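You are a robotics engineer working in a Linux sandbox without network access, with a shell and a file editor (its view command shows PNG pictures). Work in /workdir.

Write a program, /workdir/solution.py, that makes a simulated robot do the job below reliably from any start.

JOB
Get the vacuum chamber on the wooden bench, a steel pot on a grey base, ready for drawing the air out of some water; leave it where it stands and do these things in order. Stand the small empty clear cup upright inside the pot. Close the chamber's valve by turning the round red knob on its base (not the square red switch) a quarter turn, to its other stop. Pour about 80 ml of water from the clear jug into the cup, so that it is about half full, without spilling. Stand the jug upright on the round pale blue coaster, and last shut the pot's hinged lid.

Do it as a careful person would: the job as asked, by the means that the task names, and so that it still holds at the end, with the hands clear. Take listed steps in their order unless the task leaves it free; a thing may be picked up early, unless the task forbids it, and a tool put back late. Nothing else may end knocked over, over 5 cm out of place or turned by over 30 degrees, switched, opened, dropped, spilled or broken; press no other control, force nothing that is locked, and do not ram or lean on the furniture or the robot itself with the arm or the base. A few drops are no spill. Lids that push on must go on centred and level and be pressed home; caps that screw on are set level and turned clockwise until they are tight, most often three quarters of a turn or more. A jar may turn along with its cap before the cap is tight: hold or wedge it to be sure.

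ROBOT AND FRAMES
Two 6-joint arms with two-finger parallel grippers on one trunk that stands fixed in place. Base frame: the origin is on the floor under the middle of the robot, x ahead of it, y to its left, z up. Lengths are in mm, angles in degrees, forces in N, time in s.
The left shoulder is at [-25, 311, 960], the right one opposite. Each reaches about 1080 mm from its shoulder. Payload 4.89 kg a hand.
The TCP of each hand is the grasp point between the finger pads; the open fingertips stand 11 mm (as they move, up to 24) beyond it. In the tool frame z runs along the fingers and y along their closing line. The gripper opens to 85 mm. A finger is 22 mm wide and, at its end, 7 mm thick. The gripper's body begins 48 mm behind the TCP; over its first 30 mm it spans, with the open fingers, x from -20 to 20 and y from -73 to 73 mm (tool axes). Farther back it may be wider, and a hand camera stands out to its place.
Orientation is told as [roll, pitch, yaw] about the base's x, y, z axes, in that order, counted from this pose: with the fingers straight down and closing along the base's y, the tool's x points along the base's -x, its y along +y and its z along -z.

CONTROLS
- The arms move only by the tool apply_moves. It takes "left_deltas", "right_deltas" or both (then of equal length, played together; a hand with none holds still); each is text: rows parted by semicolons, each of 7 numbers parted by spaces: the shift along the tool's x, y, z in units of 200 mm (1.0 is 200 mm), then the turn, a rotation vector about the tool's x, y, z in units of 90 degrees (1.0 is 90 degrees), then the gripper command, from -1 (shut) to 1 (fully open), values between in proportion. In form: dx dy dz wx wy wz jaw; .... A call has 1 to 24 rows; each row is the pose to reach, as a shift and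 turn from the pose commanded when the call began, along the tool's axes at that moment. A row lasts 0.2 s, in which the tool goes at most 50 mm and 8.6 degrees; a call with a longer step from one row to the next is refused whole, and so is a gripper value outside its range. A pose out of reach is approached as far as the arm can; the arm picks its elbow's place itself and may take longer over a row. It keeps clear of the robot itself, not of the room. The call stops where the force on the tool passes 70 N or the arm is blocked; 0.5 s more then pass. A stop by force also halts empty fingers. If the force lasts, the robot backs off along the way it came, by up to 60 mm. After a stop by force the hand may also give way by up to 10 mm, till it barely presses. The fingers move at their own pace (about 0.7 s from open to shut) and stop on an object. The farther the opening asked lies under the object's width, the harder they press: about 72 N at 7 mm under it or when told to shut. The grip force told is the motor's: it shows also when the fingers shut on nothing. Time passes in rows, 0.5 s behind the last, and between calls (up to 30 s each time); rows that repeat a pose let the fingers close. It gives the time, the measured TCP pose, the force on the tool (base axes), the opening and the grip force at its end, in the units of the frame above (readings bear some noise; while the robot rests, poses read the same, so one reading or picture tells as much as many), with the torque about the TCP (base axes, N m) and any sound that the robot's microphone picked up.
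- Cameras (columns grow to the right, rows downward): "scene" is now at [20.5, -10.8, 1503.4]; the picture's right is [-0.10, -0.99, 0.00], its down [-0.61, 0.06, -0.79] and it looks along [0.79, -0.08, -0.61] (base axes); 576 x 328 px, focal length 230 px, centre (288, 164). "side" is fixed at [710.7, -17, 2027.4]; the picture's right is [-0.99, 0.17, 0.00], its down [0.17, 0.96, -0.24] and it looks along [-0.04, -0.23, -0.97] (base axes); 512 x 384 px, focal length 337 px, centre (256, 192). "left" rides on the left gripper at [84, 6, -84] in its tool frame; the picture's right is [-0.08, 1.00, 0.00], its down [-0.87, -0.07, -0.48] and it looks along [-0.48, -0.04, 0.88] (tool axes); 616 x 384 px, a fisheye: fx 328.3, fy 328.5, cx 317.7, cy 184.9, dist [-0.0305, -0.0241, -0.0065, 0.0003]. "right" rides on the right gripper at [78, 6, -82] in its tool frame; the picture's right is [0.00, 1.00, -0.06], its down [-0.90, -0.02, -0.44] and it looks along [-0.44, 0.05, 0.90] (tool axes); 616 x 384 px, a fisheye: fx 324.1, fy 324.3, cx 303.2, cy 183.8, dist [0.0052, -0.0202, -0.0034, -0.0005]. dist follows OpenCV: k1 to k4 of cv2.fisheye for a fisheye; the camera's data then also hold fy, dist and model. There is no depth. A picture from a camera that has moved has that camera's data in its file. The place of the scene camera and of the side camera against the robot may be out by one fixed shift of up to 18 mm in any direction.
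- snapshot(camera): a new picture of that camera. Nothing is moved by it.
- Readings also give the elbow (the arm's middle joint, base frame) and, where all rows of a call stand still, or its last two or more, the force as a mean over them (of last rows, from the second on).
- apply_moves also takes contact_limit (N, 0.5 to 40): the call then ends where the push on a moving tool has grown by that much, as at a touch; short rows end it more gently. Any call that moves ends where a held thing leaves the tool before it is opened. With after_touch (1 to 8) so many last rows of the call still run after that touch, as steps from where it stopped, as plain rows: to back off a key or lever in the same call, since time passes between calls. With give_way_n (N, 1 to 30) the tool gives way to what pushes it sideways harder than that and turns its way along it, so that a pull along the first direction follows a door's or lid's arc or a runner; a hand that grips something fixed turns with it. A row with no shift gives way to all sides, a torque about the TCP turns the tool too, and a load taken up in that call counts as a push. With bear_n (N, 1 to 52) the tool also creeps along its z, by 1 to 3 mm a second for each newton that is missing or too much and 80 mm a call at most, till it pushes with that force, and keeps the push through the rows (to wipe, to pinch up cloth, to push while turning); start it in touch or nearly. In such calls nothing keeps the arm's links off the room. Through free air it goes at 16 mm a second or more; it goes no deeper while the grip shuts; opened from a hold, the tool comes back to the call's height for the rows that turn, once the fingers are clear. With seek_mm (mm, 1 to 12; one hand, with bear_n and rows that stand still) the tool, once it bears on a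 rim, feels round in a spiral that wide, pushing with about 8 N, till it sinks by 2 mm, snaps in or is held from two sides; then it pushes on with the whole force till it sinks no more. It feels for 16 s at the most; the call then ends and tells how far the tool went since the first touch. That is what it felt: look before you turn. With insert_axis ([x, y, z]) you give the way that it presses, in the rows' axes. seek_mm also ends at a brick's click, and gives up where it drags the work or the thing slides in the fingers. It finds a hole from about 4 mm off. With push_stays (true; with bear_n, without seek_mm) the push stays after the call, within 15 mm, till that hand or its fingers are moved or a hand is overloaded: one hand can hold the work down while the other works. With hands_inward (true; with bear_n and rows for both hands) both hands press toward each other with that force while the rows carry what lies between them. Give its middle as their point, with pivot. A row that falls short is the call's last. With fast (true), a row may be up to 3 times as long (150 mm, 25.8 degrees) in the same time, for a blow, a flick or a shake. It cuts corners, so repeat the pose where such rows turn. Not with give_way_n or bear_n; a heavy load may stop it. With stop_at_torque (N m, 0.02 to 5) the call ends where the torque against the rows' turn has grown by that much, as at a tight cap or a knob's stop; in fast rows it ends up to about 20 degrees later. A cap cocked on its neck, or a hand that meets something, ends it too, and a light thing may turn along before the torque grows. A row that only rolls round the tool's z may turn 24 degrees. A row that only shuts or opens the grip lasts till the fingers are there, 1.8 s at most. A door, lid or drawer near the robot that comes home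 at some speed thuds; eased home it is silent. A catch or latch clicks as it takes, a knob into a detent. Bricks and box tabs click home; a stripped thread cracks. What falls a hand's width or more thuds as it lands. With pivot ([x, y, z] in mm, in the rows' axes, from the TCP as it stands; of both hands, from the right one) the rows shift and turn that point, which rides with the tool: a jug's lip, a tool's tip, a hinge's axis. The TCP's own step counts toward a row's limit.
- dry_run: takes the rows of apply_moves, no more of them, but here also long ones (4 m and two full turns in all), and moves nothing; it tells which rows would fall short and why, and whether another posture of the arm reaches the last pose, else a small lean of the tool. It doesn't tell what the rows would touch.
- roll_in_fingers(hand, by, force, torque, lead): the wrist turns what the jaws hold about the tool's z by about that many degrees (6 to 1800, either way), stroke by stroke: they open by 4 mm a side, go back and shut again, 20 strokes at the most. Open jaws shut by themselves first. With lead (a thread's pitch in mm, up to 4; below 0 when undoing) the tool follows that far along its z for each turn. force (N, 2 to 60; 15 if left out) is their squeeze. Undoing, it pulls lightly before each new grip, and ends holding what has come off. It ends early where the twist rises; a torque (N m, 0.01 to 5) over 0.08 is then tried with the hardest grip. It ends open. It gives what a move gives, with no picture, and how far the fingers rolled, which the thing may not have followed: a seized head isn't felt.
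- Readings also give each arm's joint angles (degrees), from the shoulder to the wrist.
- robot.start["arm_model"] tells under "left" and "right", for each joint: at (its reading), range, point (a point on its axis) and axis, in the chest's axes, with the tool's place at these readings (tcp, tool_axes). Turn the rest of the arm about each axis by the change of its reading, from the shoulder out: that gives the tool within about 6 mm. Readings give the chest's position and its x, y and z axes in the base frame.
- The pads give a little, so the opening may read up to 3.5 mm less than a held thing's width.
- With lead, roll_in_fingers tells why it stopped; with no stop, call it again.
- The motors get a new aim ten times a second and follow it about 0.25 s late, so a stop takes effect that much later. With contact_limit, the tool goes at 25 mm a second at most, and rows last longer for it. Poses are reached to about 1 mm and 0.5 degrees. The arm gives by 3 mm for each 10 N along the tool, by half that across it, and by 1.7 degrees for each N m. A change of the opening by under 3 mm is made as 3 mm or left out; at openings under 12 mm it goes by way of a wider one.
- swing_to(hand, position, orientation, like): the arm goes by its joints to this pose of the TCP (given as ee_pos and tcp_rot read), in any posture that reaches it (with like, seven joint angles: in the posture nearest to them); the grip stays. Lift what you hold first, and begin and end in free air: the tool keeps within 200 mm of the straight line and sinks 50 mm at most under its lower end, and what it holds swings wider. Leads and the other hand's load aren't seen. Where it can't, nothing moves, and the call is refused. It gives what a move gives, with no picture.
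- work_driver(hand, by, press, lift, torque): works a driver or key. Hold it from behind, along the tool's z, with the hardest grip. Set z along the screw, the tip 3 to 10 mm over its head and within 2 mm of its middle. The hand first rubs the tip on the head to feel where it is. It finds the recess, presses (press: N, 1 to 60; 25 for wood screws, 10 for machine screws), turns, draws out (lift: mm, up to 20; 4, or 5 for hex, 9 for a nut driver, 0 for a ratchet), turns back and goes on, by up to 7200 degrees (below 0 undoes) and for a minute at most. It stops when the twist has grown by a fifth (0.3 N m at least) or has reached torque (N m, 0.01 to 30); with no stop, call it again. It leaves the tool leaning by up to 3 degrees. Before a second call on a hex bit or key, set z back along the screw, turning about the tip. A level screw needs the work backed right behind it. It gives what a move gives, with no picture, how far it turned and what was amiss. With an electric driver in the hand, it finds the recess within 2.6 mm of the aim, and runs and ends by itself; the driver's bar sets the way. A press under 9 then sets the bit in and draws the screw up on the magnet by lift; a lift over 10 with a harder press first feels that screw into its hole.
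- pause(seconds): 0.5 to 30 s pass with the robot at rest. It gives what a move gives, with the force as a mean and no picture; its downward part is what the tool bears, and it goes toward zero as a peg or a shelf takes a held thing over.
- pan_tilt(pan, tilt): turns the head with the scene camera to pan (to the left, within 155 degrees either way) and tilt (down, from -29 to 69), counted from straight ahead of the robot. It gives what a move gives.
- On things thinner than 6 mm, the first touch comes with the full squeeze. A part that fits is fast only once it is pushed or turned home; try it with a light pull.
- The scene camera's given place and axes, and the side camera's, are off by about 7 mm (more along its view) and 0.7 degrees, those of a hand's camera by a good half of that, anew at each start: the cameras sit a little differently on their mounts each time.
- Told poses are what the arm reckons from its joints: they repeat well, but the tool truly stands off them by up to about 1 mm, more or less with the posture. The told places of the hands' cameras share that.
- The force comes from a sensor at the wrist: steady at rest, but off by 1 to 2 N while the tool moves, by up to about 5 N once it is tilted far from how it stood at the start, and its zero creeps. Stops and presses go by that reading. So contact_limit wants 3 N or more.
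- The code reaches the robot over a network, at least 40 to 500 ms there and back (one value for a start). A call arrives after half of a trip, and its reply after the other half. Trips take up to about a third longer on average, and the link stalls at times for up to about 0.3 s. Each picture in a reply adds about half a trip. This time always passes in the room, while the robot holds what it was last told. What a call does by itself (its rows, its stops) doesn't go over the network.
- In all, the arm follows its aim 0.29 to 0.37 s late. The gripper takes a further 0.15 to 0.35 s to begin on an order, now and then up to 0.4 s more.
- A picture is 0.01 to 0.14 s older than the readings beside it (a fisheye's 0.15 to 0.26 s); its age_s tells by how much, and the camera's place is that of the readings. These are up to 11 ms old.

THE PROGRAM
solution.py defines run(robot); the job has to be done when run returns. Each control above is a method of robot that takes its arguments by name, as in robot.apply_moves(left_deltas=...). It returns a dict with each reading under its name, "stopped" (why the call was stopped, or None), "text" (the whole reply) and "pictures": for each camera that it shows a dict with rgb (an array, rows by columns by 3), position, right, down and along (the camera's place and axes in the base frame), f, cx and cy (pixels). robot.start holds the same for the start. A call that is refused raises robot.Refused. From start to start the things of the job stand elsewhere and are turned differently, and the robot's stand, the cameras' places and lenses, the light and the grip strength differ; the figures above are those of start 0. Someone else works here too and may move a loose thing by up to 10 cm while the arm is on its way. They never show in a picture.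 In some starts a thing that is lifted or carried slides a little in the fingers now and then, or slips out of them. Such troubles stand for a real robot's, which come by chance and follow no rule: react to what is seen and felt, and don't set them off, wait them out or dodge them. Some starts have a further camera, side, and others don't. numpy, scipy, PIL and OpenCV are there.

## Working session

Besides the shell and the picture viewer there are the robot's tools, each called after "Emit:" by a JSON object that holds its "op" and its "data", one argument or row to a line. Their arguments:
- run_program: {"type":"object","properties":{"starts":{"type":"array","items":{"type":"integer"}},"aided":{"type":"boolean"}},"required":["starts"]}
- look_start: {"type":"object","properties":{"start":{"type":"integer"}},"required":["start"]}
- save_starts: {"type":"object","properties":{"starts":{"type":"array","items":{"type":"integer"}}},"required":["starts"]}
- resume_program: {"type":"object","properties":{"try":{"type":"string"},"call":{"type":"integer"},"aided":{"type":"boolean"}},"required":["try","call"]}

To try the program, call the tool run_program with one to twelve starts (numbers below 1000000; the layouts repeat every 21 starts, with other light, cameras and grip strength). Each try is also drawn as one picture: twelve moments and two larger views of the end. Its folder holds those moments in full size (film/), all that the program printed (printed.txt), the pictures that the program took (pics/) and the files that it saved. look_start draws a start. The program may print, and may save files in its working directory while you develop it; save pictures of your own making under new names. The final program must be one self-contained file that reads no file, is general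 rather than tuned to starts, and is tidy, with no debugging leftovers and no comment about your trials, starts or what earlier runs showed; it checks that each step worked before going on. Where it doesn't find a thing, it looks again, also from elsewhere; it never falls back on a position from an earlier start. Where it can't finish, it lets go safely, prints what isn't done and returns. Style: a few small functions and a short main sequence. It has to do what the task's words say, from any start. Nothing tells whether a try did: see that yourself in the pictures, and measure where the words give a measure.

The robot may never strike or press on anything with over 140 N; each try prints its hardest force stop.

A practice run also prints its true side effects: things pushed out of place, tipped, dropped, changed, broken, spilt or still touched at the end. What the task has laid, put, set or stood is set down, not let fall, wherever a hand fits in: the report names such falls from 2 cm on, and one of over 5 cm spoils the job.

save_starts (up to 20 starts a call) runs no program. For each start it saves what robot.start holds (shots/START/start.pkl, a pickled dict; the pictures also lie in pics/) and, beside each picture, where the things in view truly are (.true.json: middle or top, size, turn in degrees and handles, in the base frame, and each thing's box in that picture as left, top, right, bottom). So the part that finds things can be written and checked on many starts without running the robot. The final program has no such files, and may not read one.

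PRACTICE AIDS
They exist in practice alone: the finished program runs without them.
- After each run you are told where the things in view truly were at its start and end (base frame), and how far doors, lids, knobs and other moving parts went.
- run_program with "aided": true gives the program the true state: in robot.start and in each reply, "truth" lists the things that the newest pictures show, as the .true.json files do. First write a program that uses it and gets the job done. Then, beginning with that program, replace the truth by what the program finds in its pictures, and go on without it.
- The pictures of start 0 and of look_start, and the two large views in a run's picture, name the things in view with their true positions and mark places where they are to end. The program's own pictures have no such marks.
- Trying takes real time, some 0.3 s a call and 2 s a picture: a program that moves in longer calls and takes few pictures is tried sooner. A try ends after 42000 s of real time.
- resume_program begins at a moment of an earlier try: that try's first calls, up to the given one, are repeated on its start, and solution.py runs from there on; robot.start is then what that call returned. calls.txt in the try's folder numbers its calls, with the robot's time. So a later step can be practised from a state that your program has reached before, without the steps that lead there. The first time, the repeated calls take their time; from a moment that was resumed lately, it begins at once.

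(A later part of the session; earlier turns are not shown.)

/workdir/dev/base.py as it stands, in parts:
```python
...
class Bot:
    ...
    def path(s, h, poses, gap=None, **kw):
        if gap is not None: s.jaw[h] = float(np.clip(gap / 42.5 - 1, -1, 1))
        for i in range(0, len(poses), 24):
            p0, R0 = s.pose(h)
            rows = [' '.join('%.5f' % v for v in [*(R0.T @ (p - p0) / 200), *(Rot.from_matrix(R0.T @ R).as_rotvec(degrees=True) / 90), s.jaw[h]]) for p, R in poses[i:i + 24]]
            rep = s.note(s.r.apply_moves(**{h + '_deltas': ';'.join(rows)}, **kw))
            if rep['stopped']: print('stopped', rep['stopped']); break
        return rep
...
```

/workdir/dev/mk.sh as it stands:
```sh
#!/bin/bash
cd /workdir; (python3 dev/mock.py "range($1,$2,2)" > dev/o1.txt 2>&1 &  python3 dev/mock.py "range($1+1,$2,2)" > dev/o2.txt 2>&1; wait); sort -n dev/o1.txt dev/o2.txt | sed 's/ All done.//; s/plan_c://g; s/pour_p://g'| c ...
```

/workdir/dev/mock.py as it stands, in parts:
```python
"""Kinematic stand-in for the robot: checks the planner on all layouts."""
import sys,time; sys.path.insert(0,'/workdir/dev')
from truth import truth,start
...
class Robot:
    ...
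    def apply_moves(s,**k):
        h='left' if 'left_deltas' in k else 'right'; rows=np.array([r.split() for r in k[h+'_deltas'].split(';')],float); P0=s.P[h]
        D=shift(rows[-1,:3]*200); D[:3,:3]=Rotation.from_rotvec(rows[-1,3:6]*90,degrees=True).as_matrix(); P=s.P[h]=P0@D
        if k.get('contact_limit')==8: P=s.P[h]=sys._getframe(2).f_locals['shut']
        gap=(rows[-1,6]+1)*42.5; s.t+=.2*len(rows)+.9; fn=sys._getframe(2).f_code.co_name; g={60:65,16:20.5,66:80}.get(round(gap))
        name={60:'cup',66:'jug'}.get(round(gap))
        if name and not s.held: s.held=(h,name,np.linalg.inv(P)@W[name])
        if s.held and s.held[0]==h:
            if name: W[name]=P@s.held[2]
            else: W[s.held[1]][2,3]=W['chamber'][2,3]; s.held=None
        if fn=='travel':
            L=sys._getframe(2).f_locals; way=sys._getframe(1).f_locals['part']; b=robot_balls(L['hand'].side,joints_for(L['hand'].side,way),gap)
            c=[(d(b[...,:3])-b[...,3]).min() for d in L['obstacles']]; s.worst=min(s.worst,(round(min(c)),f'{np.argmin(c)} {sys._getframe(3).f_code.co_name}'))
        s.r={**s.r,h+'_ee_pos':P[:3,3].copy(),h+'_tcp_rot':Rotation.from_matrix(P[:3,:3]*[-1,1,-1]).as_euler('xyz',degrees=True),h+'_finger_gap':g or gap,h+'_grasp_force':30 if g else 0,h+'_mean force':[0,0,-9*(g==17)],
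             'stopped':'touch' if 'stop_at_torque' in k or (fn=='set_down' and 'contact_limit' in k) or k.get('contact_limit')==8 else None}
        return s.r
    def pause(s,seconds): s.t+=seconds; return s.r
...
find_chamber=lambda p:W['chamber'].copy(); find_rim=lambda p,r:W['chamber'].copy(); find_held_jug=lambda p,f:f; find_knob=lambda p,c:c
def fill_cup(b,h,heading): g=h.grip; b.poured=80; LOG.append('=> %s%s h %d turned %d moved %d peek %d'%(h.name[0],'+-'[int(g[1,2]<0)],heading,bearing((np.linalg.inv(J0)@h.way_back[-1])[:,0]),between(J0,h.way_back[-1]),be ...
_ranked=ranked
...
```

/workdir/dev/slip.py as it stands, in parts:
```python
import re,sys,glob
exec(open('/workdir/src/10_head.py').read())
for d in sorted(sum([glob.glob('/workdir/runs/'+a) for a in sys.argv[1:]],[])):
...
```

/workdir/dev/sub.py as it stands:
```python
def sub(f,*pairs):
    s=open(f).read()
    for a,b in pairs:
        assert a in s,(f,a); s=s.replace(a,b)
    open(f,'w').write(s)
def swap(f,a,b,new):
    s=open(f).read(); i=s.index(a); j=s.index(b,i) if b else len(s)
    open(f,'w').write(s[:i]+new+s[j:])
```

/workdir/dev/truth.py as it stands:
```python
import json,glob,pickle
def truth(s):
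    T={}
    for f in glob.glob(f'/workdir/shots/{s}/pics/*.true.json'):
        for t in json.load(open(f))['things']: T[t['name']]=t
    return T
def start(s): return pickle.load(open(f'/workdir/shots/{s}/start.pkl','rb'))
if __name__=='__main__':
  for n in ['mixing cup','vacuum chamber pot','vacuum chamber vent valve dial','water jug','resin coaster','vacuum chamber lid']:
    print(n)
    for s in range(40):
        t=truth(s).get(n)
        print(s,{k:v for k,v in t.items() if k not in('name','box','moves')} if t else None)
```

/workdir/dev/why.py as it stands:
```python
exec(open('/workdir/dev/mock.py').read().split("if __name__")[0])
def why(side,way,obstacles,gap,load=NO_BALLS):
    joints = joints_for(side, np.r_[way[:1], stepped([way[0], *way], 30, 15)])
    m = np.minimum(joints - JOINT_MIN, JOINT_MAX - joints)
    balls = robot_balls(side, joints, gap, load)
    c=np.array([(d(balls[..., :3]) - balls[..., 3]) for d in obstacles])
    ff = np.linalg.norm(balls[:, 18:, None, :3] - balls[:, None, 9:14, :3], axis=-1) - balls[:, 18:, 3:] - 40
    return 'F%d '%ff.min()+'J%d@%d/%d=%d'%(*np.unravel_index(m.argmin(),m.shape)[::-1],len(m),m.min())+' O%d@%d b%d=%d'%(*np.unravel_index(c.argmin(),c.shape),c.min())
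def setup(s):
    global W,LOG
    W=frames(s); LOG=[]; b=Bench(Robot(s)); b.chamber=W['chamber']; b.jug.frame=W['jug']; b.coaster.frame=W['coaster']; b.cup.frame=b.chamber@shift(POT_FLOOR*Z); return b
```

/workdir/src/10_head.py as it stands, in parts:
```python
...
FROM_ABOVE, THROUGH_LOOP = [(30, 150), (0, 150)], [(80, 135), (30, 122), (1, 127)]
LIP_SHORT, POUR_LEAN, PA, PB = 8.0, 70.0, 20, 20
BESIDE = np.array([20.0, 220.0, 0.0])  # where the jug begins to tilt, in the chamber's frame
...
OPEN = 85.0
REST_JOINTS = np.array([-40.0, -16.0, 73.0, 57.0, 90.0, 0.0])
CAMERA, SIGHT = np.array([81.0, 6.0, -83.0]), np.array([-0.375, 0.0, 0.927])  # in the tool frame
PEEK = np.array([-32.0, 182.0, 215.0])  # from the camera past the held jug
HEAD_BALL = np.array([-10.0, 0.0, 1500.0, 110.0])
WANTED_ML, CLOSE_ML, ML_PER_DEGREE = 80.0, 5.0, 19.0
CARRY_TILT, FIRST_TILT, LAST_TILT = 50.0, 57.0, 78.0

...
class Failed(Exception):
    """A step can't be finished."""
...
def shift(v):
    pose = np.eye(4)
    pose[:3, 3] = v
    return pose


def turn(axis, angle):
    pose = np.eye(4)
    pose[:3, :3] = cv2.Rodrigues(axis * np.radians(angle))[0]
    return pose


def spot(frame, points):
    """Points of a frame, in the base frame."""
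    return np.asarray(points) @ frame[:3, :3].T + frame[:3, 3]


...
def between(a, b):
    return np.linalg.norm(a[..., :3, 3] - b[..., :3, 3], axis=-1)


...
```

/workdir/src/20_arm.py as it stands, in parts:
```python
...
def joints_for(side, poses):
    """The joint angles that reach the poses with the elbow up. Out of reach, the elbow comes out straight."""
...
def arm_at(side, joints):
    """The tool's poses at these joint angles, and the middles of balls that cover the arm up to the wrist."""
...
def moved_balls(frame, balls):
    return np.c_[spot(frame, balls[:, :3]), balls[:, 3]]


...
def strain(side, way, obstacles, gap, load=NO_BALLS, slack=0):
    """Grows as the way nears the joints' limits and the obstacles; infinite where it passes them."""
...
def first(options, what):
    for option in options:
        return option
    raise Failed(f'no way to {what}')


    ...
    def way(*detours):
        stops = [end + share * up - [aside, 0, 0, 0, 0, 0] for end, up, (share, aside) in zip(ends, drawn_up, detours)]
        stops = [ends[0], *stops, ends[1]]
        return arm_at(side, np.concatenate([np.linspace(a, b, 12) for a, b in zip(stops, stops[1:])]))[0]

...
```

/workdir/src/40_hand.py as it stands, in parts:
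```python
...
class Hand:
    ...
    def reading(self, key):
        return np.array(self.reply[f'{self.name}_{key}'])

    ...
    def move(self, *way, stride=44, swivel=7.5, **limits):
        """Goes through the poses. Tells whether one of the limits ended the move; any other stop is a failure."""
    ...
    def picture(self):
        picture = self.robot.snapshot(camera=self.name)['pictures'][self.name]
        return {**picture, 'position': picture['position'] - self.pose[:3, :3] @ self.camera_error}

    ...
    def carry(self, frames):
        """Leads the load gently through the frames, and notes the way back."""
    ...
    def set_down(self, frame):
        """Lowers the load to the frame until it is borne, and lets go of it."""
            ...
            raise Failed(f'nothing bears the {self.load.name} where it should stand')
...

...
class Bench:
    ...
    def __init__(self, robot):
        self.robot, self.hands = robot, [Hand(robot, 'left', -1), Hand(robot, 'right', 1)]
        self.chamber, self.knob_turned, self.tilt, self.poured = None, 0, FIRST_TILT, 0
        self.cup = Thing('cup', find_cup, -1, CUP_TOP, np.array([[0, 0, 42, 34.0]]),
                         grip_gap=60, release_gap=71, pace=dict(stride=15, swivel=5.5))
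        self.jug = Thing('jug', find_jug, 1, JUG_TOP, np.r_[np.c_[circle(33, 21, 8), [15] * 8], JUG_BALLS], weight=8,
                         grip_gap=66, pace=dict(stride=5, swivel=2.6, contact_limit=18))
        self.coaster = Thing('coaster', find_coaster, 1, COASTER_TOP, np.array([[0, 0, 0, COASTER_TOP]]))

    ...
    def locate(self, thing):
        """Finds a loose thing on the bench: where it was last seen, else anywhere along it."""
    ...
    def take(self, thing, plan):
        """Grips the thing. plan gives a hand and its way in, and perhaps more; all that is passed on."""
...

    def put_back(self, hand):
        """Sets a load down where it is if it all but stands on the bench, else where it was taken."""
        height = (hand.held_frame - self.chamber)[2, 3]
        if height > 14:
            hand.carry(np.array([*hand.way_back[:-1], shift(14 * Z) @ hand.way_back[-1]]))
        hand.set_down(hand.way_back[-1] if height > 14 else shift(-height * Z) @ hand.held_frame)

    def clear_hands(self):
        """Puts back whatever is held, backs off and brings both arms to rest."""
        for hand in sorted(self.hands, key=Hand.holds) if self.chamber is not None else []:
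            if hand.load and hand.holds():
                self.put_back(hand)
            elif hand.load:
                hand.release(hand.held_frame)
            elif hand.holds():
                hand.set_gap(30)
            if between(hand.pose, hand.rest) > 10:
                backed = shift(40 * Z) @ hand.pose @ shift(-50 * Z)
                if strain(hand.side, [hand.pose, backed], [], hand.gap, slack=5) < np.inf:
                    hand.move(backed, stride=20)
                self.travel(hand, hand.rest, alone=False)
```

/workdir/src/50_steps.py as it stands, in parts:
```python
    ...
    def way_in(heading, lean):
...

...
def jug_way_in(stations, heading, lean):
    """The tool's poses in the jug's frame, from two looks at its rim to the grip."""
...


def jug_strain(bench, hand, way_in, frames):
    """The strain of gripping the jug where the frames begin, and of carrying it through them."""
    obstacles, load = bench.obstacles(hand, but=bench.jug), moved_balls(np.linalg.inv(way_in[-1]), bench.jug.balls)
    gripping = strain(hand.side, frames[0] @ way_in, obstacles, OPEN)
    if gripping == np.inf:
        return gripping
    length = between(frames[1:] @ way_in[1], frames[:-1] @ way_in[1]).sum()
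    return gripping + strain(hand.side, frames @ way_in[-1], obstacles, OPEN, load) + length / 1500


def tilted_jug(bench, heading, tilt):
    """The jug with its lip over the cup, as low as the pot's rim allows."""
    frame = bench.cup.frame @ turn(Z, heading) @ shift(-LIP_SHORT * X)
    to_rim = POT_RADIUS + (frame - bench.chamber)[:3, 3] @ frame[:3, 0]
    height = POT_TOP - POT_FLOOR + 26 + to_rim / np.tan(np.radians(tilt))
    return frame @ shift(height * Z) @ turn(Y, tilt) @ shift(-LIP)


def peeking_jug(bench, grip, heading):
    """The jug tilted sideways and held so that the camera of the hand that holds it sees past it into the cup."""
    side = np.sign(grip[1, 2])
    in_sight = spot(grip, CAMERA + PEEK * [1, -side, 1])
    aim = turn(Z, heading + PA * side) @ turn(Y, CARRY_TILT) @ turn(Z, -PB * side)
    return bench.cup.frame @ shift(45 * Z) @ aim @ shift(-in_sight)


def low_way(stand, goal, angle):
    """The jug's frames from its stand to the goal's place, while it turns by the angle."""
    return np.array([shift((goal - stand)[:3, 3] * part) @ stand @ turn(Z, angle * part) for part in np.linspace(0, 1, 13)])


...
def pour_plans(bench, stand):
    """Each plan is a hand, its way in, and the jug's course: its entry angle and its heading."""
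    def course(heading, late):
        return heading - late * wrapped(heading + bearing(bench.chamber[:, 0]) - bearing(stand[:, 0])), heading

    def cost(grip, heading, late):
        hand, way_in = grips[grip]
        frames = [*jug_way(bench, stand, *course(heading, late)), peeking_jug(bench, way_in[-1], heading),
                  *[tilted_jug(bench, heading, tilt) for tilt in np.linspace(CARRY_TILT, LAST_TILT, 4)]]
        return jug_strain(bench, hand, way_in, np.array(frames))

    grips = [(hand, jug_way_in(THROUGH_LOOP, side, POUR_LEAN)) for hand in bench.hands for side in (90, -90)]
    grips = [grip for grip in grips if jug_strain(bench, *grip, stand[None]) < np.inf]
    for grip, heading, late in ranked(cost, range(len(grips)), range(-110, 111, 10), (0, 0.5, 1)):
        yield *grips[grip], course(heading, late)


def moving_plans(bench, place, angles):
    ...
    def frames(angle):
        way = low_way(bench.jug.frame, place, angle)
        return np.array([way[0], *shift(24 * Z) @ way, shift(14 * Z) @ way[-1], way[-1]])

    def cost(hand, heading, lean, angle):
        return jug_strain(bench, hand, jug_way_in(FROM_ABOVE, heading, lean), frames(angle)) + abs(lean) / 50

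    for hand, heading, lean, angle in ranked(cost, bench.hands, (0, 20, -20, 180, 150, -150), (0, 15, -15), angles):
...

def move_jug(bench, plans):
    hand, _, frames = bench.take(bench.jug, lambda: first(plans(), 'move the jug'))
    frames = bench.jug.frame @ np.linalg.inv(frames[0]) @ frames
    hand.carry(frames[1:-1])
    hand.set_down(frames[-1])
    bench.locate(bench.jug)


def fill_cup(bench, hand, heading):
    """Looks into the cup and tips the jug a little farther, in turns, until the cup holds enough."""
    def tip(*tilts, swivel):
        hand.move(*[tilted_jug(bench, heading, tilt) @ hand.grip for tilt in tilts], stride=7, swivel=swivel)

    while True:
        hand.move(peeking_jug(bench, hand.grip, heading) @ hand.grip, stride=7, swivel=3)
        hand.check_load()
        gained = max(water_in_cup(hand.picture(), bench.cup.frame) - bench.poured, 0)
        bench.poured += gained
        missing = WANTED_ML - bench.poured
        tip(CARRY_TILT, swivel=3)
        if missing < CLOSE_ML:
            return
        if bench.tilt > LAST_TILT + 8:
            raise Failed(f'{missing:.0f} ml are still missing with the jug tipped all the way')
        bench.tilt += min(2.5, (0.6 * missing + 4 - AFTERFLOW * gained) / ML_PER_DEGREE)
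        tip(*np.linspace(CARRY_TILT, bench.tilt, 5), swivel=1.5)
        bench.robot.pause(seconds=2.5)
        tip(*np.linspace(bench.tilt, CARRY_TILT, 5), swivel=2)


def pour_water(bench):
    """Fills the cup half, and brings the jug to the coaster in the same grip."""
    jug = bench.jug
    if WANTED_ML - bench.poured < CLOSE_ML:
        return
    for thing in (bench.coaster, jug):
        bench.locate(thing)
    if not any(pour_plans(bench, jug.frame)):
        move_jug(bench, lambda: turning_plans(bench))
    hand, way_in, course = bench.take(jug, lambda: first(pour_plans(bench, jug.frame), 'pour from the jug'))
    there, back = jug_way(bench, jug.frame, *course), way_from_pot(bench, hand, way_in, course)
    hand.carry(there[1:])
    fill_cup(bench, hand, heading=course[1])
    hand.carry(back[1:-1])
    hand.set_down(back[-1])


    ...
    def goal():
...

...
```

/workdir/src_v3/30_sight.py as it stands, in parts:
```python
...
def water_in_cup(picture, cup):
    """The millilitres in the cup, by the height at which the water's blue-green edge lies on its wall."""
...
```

```bash
cd /workdir && cat > /tmp/p4.py <<'EOF'
import sys; sys.path.insert(0,'/workdir/dev')
from sub import *
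sub('src/10_head.py',("8.0, 70.0, 20, 20","8.0, 70.0, 15, 22"),("[-32.0, 182.0, 215.0]","[-18.0, 160.0, 191.0]"),("50.0, 57.0, 78.0","50.0, 57.0, 78.0"))
sub('src/40_hand.py',("self.tilt, self.poured = None, 0, FIRST_TILT, 0","self.safe_tilt, self.missing = None, 0, FIRST_TILT, WANTED_ML"))
swap('src/40_hand.py','    def put_back(','    def clear_hands','''    def put_back(self, hand):
        """Sets a load down where it is if it hangs just over the bare bench, else where it was taken."""
        stand = shift((self.chamber - hand.held_frame)[2, 3] * Z) @ hand.held_frame
        if between(stand, hand.held_frame) > 28 or hand.load is self.jug and between(stand, self.coaster.frame) < 95:
            stand = hand.way_back[-1]
            hand.carry(np.array([*hand.way_back[:-1], shift(14 * Z) @ stand]))
        hand.set_down(stand)

''')
sub('src/50_steps.py',("    if WANTED_ML - bench.poured < CLOSE_ML:\n","    if bench.missing <= CLOSE_ML:\n"),
("""        return np.array([way[0], *shift(24 * Z) @ way, shift(14 * Z) @ way[-1], way[-1]])""",
"""        return np.array([way[0], *shift(19 * Z) @ way, way[-1]])"""))
swap('src/50_steps.py','def move_jug(','def pour_water','''def move_jug(bench, plans):
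    """Moves the upright jug just over the bench, feeling after each stretch that the hand still bears it."""
    hand, _, frames = bench.take(bench.jug, lambda: first(plans(), 'move the jug'))
    frames, unloaded = bench.jug.frame @ np.linalg.inv(frames[0]) @ frames, hand.reading('force')[2]
    for stretch in np.array_split(frames[1:-1], 7):
        hand.carry(stretch)
        if unloaded - hand.reading('force')[2] < bench.jug.weight / 3:
            raise Failed('the jug has slid down in the fingers')
    hand.set_down(frames[-1])
    bench.locate(bench.jug)


def fill_cup(bench, hand, heading):
    """Tips the jug a little farther each time and looks into the cup in between, until the cup holds enough."""
    def tip(start, end):
        hand.move(*[tilted_jug(bench, heading, angle) @ hand.grip for angle in np.linspace(start, end, 5)], swivel=1.5)

    tilt, gap, ready = bench.safe_tilt, hand.reading('finger_gap'), hand.pose
    while bench.missing > CLOSE_ML:
        if hand.reading('finger_gap') < gap - 2:
            raise Failed('the jug is sliding out of the fingers')
        if tilt > LAST_TILT + 8:
            raise Failed(f'{bench.missing:.0f} ml are still missing with the jug tipped all the way')
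        tip(CARRY_TILT, tilt)
        bench.robot.pause(seconds=2.5)
        tip(tilt, CARRY_TILT)
        hand.move(peeking_jug(bench, hand.grip, heading) @ hand.grip, stride=7, swivel=3)
        bench.missing = min(bench.missing, WANTED_ML - water_in_cup(hand.picture(), bench.cup.frame))
        hand.move(ready, stride=7, swivel=3)
        bench.safe_tilt = tilt - 3
        tilt += np.clip(bench.missing / ML_PER_DEGREE, 0.5, 3)


''')
sub('dev/mock.py',("b.poured=80;","b.missing=0;"),("h+'_mean force':[0,0,-9*(g==17)]","h+'_force':[0,0,-9*(fn=='carry')]"))
EOF
python3 /tmp/p4.py; timeout 570 dev/mk.sh 0 21
```

```text
0 t 330 cpu 21 (28, '9 look') late 0 (2.6/16) => l- h 40 turned 0 moved 0 peek 66
1 t 339 cpu 22 (20, '12 travel') late 0 (2.1/18) => l- h 60 turned 0 moved 0 peek 66
2 t 339 cpu 24 (20, '12 look') late 0 (1.9/3) => l+ h -100 turned -19 moved 0 peek 65
3 t 374 cpu 28 (39, '9 look') late 0.5 (3.5/17) => l- h 0 turned -119 moved 0 peek 66
4 t 309 cpu 22 (32, '6 look') late 0.5 (2.8/31) => l- h 80 turned 0 moved 0 peek 66
5 t 298 cpu 26 (35, '12 travel') late 0 (3.4/5) => r+ h -90 turned 0 moved 0 peek 65
6 t 365 cpu 28 (22, '6 look') no views<sight late 0 (3.1/15) => l- h 50 turned 99 moved 0 peek 65
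7 t 323 cpu 25 (27, '12 travel') late 0 (2.1/4) => l+ h -100 turned 0 moved 0 peek 65
8 t 344 cpu 34 (19, '6 look') late 0.5 (4.2/3) => l- h 20 turned 109 moved 0 peek 66
9 t 295 cpu 26 (41, '9 look') late 0 (2.1/9) => l+ h -100 turned 0 moved 0 peek 65
10 t 356 cpu 34 (34, '9 look') late 1 (3.2/19) => l- h 30 turned -70 moved 0 peek 66
11 t 407 cpu 31 (38, '12 travel') late 0 (2.0/6) => r- h 90 turned -60 moved 0 peek 69
12 t 335 cpu 23 (40, '12 travel') late 0 (3.3/15) => r+ h -80 turned 0 moved 0 peek 60
13 t 301 cpu 26 (39, '9 look') late 0 (3.7/4) => l+ h -110 turned 0 moved 0 peek 65
14 t 380 cpu 32 (20, '6 take') late 0.5 (4.6/13) no way_from_pot<pour_water => l- h 20 turned 99 moved 0 peek 66 shut_lid: no way to get there clear_hands: no way to get there Not done: shut lid
15 t 361 cpu 24 (15, '12 look') late 0 (4.1/3) => l- h 20 turned -90 moved 0 peek 66
16 t 299 cpu 22 (41, '9 look') late 0 (3.0/3) => l+ h -100 turned 0 moved 0 peek 65
17 t 363 cpu 27 (-15, '12 clear_hands') late 0 (6.3/1) => l+ h -20 turned 109 moved 0 peek 62
18 t 329 cpu 19 (42, '10 shut_lid') late 0.5 (2.0/28) => l- h 80 turned 0 moved 0 peek 63
19 t 318 cpu 19 (24, '12 look') late 0 (1.7/5) => l+ h -100 turned 0 moved 0 peek 65
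20 t 294 cpu 22 (41, '9 look') late 0 (3.9/2) => l+ h -100 turned 0 moved 0 peek 65
```

```bash
cd /workdir && sed -i 's/8.0, 70.0, 15, 22/8.0, 80.0, 15, 34/' src/10_head.py; timeout 570 dev/mk.sh 0 21;  sed -i 's/8.0, 80.0, 15, 34/8.0, 70.0, 15, 22/' src/10_head.py
```

```text
0 t 333 cpu 19 (28, '9 look') late 0 (3.8/16) => l- h 40 turned 0 moved 0 peek 50
1 t 343 cpu 20 (33, '12 travel') late 0 (3.2/19) => l- h 60 turned 0 moved 0 peek 50
2 t 367 cpu 22 (29, '12 look') late 0 (3.7/10) => l- h 70 turned 29 moved 0 peek 50
3 t 376 cpu 32 (32, '12 look') late 0.5 (4.5/7) => l- h 70 turned -129 moved 90 peek 50
4 t 325 cpu 21 (39, '6 look') late 1 (4.0/27) => l- h 20 turned 0 moved 0 peek 50
5 t 361 cpu 27 (40, '9 look') late 0 (3.8/13) => l- h 50 turned 70 moved 0 peek 50
6 t 366 cpu 22 (13, '6 look') no views<sight late 0.5 (4.4/3) => l- h 50 turned 109 moved 0 peek 45
7 t 359 cpu 23 (16, '6 take') late 0 (2.9/4) => l+ h -100 turned -50 moved 0 peek 45
8 t 187 cpu 25 (35, '6 look') pour_water: no way to move the jug Not done: pour water, stand jug, shut lid
9 t 359 cpu 25 (18, '12 look') late 0 (3.0/4) => l+ h -100 turned -50 moved 0 peek 45
10 t 394 cpu 28 (34, '9 look') late 0.5 (5.3/2) => l- h 90 turned -89 moved 0 peek 50
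11 t 401 cpu 23 (25, '12 look') late 0 (4.1/13) => l- h 30 turned 170 moved 0 peek 39
12 t 374 cpu 22 (-14, '12 look') late 0.5 (4.3/10) => l- h 40 turned 80 moved 0 peek 41
13 t 312 cpu 24 (35, '9 look') late 0.5 (4.4/5) => l+ h -100 turned 0 moved 0 peek 45
14 t 180 cpu 30 (23, '1 close_valve') pour_water: no way to move the jug Not done: pour water, stand jug, shut lid
15 t 411 cpu 42 (20, '10 travel') late 0 (4.6/3) no way_from_pot<pour_water => l- h 10 turned -89 moved 131 peek 50
16 t 291 cpu 45 (36, '9 look') late 0 (4.9/1) => l+ h -100 turned 0 moved 0 peek 45
17 t 175 cpu 57 (30, '0 close_valve') pour_water: no way to move the jug Not done: pour water, stand jug, shut lid
18 t 349 cpu 36 (40, '12 look') late 0.5 (2.8/25) => l- h 70 turned 0 moved 0 peek 47
19 t 362 cpu 34 (13, '6 take') late 0 (3.3/3) => l+ h -100 turned -60 moved 0 peek 45
20 t 350 cpu 45 (36, '9 look') late 0 (4.6/11) => l- h 40 turned 60 moved 0 peek 50
```

```bash
cd /workdir/dev && python3 - <<'EOF'
from sub import *
swap('why.py',"    ff =","def setup","""    h,a=balls[:,18:,None],balls[:,None,:14]; ff = np.linalg.norm(h[...,:3]-a[...,:3], axis=-1)-h[...,3]-a[...,3]
    return 'S@%d h%d a%d=%d '%(*np.unravel_index(ff.argmin(),ff.shape),ff.min())+'J%d@%d/%d=%d'%(*np.unravel_index(m.argmin(),m.shape)[::-1],len(m),m.min())+' O%d@%d b%d=%d'%(*np.unravel_index(c.argmin(),c.shape),c.min())+' jump %d'%np.abs(np.diff(joints,axis=0)).max()
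""")
EOF
cat > g4.py <<'EOF'
exec(open('/workdir/dev/why.py').read())
_routes=routes
def routes(side,start,goal,obstacles,gap,slack=0):
    r=next(_routes(side,start,goal,obstacles,gap,slack),None)
    if r is None or strain(side,r,obstacles,gap)==np.inf:
        J=joints_for(side,np.array([start,goal])); w=arm_at(side,np.linspace(*J,30))[0] if r is None else r
        sys.stdout.write(f'{"NONE" if r is None else "tight"} {sys._getframe(2).f_code.co_name} side {side} {J.round().tolist()} {start[:3,3].round()} {goal[:3,3].round()} {why(side,w,obstacles,gap)}\n')
    return [r] if r is not None else []
exec("if 1"+open('/workdir/dev/mock.py').read().split("if __name__=='__main__'")[1])
EOF
(timeout 500 python3 g4.py "[14]*6" > o1.txt &  timeout 500 python3 g4.py "[17]*6" > o2.txt; wait); cat o1.txt o2.txt | cut -c1-260
```

```text
tight travel side -1 [[28.0, -6.0, 105.0, 70.0, 99.0, -15.0], [-40.0, -16.0, 73.0, 57.0, 90.0, 0.0]] [ 293.  188. 1067.] [ 385.  518. 1340.] S@0 h12 a13=86 J2@0/17=50 O12@16 b0=-12 jump 4
14 t 426 cpu 55 (-12, '12 travel') late 0.5 (4.6/13) no way_from_pot<pour_water => l- h 20 turned 99 moved 0 peek 66 All done.
tight clear_hands side -1 [[56.0, -8.0, 111.0, 117.0, 111.0, 56.0], [-40.0, -16.0, 73.0, 57.0, 90.0, 0.0]] [ 2.850e+02 -1.000e+00  1.097e+03] [ 385.  518. 1340.] S@6 h11 a13=80 J4@6/32=41 O12@22 b0=-3 jump 5
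14 t 429 cpu 56 (-4, '12 clear_hands') late 0.5 (4.6/13) no way_from_pot<pour_water => l- h 20 turned 99 moved 0 peek 66 All done.
tight travel side -1 [[19.0, -21.0, 114.0, 78.0, 93.0, -10.0], [-40.0, -16.0, 73.0, 57.0, 90.0, 0.0]] [ 280.  212. 1078.] [ 385.  518. 1340.] S@1 h12 a13=88 J2@0/17=41 O12@16 b0=-12 jump 4
14 t 411 cpu 46 (-12, '12 travel') late 0.5 (4.6/13) no way_from_pot<pour_water => l- h 20 turned 99 moved 0 peek 66 All done.
NONE clear_hands side -1 [[56.0, -8.0, 111.0, 117.0, 111.0, 56.0], [-40.0, -16.0, 73.0, 57.0, 90.0, 0.0]] [ 2.850e+02 -1.000e+00  1.097e+03] [ 385.  518. 1340.] S@0 h11 a13=80 J4@0/23=41 O12@22 b0=-30 jump 5
14 t 411 cpu 45 (20, '6 take') late 0.5 (4.6/13) no way_from_pot<pour_water => l- h 20 turned 99 moved 0 peek 66 clear_hands: no way to get there All done.
tight travel side -1 [[34.0, -28.0, 120.0, 87.0, 104.0, -70.0], [-40.0, -16.0, 73.0, 57.0, 90.0, 0.0]] [ 242.  205. 1078.] [ 385.  518. 1340.] S@4 h13 a13=76 J2@0/18=34 O12@17 b0=-12 jump 5
14 t 423 cpu 51 (-12, '12 travel') late 0.5 (4.6/13) no way_from_pot<pour_water => l- h 20 turned 99 moved 0 peek 66 All done.
tight travel side -1 [[2.0, -14.0, 111.0, 68.0, 82.0, 15.0], [-40.0, -16.0, 73.0, 57.0, 90.0, 0.0]] [ 313.  242. 1067.] [ 385.  518. 1340.] S@14 h12 a13=89 J2@0/15=44 O12@12 b0=-3 jump 3
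14 t 423 cpu 45 (-4, '12 travel') late 0.5 (4.6/13) no way_from_pot<pour_water => l- h 20 turned 99 moved 0 peek 66 All done.
tight travel side -1 [[60.0, 18.0, 114.0, 70.0, 135.0, 159.0], [-40.0, -16.0, 73.0, 57.0, 90.0, 0.0]] [252. 164. 934.] [ 385.  518. 1340.] S@4 h15 a13=31 J5@0/23=13 O12@22 b0=-15 jump 12
tight shut_lid side -1 [[-40.0, -16.0, 73.0, 57.0, 90.0, -0.0], [32.0, 4.0, 89.0, 115.0, 104.0, 32.0]] [ 385.  518. 1340.] [ 526.   35. 1177.] S@20 h12 a13=84 J4@20/21=49 O12@0 b0=-15 jump 5
tight clear_hands side -1 [[53.0, -11.0, 114.0, 118.0, 110.0, 52.0], [-40.0, -16.0, 73.0, 57.0, 90.0, 0.0]] [ 296.   27. 1093.] [ 385.  518. 1340.] S@0 h11 a13=81 J2@0/23=40 O12@22 b0=-15 jump 5
17 t 362 cpu 57 (-15, '12 clear_hands') late 0 (6.3/1) => l+ h -20 turned 109 moved 0 peek 62 All done.
tight travel side -1 [[-4.0, -45.0, 111.0, 76.0, 79.0, 132.0], [-40.0, -16.0, 73.0, 57.0, 90.0, 0.0]] [ 271.  254. 1205.] [ 385.  518. 1340.] S@11 h12 a13=89 J1@0/12=35 O12@11 b0=-15 jump 12
tight shut_lid side -1 [[-40.0, -16.0, 73.0, 57.0, 90.0, -0.0], [32.0, 4.0, 89.0, 115.0, 104.0, 32.0]] [ 385.  518. 1340.] [ 526.   35. 1177.] S@15 h12 a13=84 J4@15/23=49 O12@0 b0=-15 jump 6
tight clear_hands side -1 [[53.0, -11.0, 114.0, 118.0, 110.0, 52.0], [-40.0, -16.0, 73.0, 57.0, 90.0, 0.0]] [ 296.   27. 1093.] [ 385.  518. 1340.] S@2 h11 a13=81 J2@0/23=40 O12@22 b0=-15 jump 5
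17 t 361 cpu 45 (-15, '12 clear_hands') late 0 (6.3/1) => l+ h -20 turned 109 moved 0 peek 62 All done.
tight look side -1 [[-49.0, -50.0, 140.0, 91.0, 90.0, -31.0], [-47.0, -26.0, 98.0, 57.0, 87.0, 13.0]] [272. 458. 989.] [ 318.  478. 1205.] S@0 h13 a0=51 J2@0/9=14 O0@0 b6=0 jump 5
tight travel side -1 [[60.0, 18.0, 114.0, 70.0, 135.0, 159.0], [-40.0, -16.0, 73.0, 57.0, 90.0, 0.0]] [252. 164. 934.] [ 385.  518. 1340.] S@1 h15 a13=31 J5@0/22=13 O12@21 b0=-15 jump 9
17 t 357 cpu 37 (-15, '12 travel') late 0 (6.3/1) => l+ h -20 turned 109 moved 0 peek 62 All done.
tight look side -1 [[-49.0, -50.0, 140.0, 91.0, 90.0, -31.0], [-39.0, -24.0, 97.0, 58.0, 92.0, -9.0]] [272. 458. 989.] [ 320.  471. 1205.] S@0 h13 a0=51 J2@0/20=14 O0@0 b6=0 jump 6
tight travel side -1 [[60.0, 18.0, 114.0, 70.0, 135.0, 159.0], [-40.0, -16.0, 73.0, 57.0, 90.0, 0.0]] [252. 164. 934.] [ 385.  518. 1340.] S@2 h15 a13=31 J5@0/23=13 O12@22 b0=-15 jump 12
17 t 362 cpu 46 (-15, '12 travel') late 0 (6.3/1) => l+ h -20 turned 109 moved 0 peek 62 All done.
tight travel side -1 [[-4.0, -45.0, 111.0, 76.0, 79.0, 132.0], [-40.0, -16.0, 73.0, 57.0, 90.0, 0.0]] [ 271.  254. 1205.] [ 385.  518. 1340.] S@12 h12 a13=89 J1@2/13=35 O12@12 b0=-15 jump 15
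17 t 357 cpu 41 (-15, '12 travel') late 0 (6.3/1) => l+ h -20 turned 109 moved 0 peek 62 All done.
tight look side -1 [[-49.0, -50.0, 140.0, 91.0, 90.0, -31.0], [-32.0, -25.0, 98.0, 60.0, 98.0, -31.0]] [272. 458. 989.] [ 319.  463. 1205.] S@0 h13 a0=51 J2@0/13=14 O0@0 b6=0 jump 6
tight travel side -1 [[9.0, -21.0, 114.0, 79.0, 88.0, 53.0], [-40.0, -16.0, 73.0, 57.0, 90.0, 0.0]] [ 312.  237. 1073.] [ 385.  518. 1340.] S@15 h12 a13=89 J2@0/16=40 O12@15 b0=-15 jump 4
17 t 354 cpu 37 (-15, '12 travel') late 0 (6.4/1) => l+ h -20 turned 109 moved 0 peek 65 All done.
```

```bash
cd /workdir && cat > /tmp/p5.py <<'EOF'
import sys; sys.path.insert(0,'/workdir/dev')
from sub import *
sub('src/10_head.py',("REST_JOINTS = np.array([-40.0, -16.0, 73.0, 57.0, 90.0, 0.0])","REST_JOINTS = np.array([-25.0, -22.0, 70.0, 48.0, 90.0, 0.0])"),
("LIP_SHORT, POUR_LEAN, PA, PB = 8.0, 70.0, 15, 22","LIP_SHORT, POUR_LEAN = 8.0, 70.0"))
swap('src/50_steps.py','def jug_strain(','def tilted_jug','''def grip_strain(bench, hand, way_in, stand):
    """The strain of gripping or leaving the jug at a stand, where it also has to be clear of the resting arm."""
    balls = moved_balls(stand, bench.jug.balls)
    crowding = np.exp((balls[:, 3] - hand.at_rest(balls[:, :3])).max() / 10)
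    return crowding + strain(hand.side, stand @ way_in, bench.obstacles(hand, but=bench.jug), OPEN)


def jug_strain(bench, hand, way_in, frames):
    """The strain of gripping the jug where the frames begin, and of carrying it through them."""
    gripping = grip_strain(bench, hand, way_in, frames[0])
    if gripping == np.inf:
        return gripping
    obstacles, load = bench.obstacles(hand, but=bench.jug), moved_balls(np.linalg.inv(way_in[-1]), bench.jug.balls)
    length = between(frames[1:] @ way_in[2], frames[:-1] @ way_in[2]).sum()
    return gripping + strain(hand.side, frames @ way_in[-1], obstacles, OPEN, load) + length / 1500


''')
swap('src/50_steps.py','def peeking_jug(','def low_way','''def peeking_jug(bench, grip, heading):
    """The tilted jug, raised and rolled so that the camera of the hand that holds it sees past it into the cup."""
    side = np.sign(grip[1, 2])
    aim = turn(Z, heading + 15 * side) @ turn(Y, CARRY_TILT) @ turn(Z, -22 * side)
    return bench.cup.frame @ shift(45 * Z) @ aim @ shift(-spot(grip, CAMERA + PEEK * [1, -side, 1]))


''')
sub('src/50_steps.py',("if jug_strain(bench, *grip, stand[None]) < np.inf","if grip_strain(bench, *grip, stand) < np.inf"),
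("""        return jug_strain(bench, hand, jug_way_in(FROM_ABOVE, heading, lean), frames(angle)) + abs(lean) / 50
""","""        way_in, way = jug_way_in(FROM_ABOVE, heading, lean), frames(angle)
        return jug_strain(bench, hand, way_in, way) + grip_strain(bench, hand, way_in, way[-1]) + abs(lean) / 50
"""))
EOF
python3 /tmp/p5.py; timeout 570 dev/mk.sh 0 21
```

```text
0 t 335 cpu 29 (28, '9 look') late 0 (2.6/16) => l- h 40 turned 0 moved 0 peek 66
1 t 346 cpu 30 (20, '12 travel') late 0 (2.1/18) => l- h 60 turned 0 moved 0 peek 66
2 t 345 cpu 35 (21, '12 look') late 0 (1.9/3) => l+ h -100 turned -19 moved 0 peek 65
3 t 373 cpu 41 (39, '9 look') late 0.5 (3.5/17) => l- h 0 turned -119 moved 0 peek 66
4 t 303 cpu 33 (32, '6 look') late 0.5 (2.8/31) => l- h 60 turned 0 moved 0 peek 66
5 t 293 cpu 36 (35, '12 travel') late 0 (3.4/5) => r+ h -90 turned 0 moved 0 peek 65
6 t 367 cpu 35 (25, '6 look') no views<sight late 0 (3.0/15) => l- h 40 turned 99 moved 0 peek 64
7 t 324 cpu 32 (28, '12 travel') late 0 (2.1/4) => l+ h -100 turned 0 moved 0 peek 65
8 t 344 cpu 39 (19, '6 look') late 0.5 (4.2/3) => l- h 20 turned 109 moved 0 peek 66
9 t 299 cpu 31 (41, '9 look') late 0 (2.1/9) => l+ h -100 turned 0 moved 0 peek 65
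10 t 355 cpu 42 (34, '9 look') late 1 (3.2/19) => l- h 30 turned -70 moved 0 peek 66
11 t 412 cpu 38 (36, '12 travel') late 0 (1.9/6) => r- h 80 turned -60 moved 0 peek 67
12 t 336 cpu 26 (30, '2 take') late 0 (2.6/15) => r+ h -80 turned 0 moved 0 peek 60
13 t 298 cpu 36 (39, '9 look') late 0 (3.7/4) => l+ h -110 turned 0 moved 0 peek 65
14 t 427 cpu 62 (6, '14 take') late 0.5 (4.6/13) no way_from_pot<pour_water => l- h 20 turned 99 moved 0 peek 66
15 t 361 cpu 36 (15, '12 look') late 0 (4.1/3) => l- h 20 turned -90 moved 0 peek 66
16 t 292 cpu 36 (36, '9 look') late 0 (3.0/3) => l+ h -100 turned 0 moved 0 peek 65
17 t 360 cpu 48 (0, '12 clear_hands') late 0 (6.4/1) => l+ h -20 turned 110 moved 0 peek 65
18 t 342 cpu 31 (45, '10 shut_lid') late 0 (1.9/28) => l- h 70 turned 0 moved 0 peek 62
19 t 321 cpu 26 (25, '12 look') late 0 (1.7/5) => l+ h -100 turned 0 moved 0 peek 65
20 t 284 cpu 32 (46, '10 look') late 0 (3.8/2) => l+ h -100 turned 0 moved 0 peek 65
```

```bash
cd /workdir && for s in 0 3 11 14 16 17 18 29; do echo -n "$s: "; grep -o "([0-9]*s)" runs/019_start$s/log.txt | tr -d '(s)' | awk '{t+=$1} END {printf "%d min  ", t/60}'; done; echo; cat src/*.py dev/log.py > solution.py; python3 -c "import ast;ast.parse(open('solution.py').read())"
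```

```text
0: 147 min  3: 54 min  11: 93 min  14: 58 min  16: 58 min  17: 8 min  18: 160 min  29: 12 min  
```

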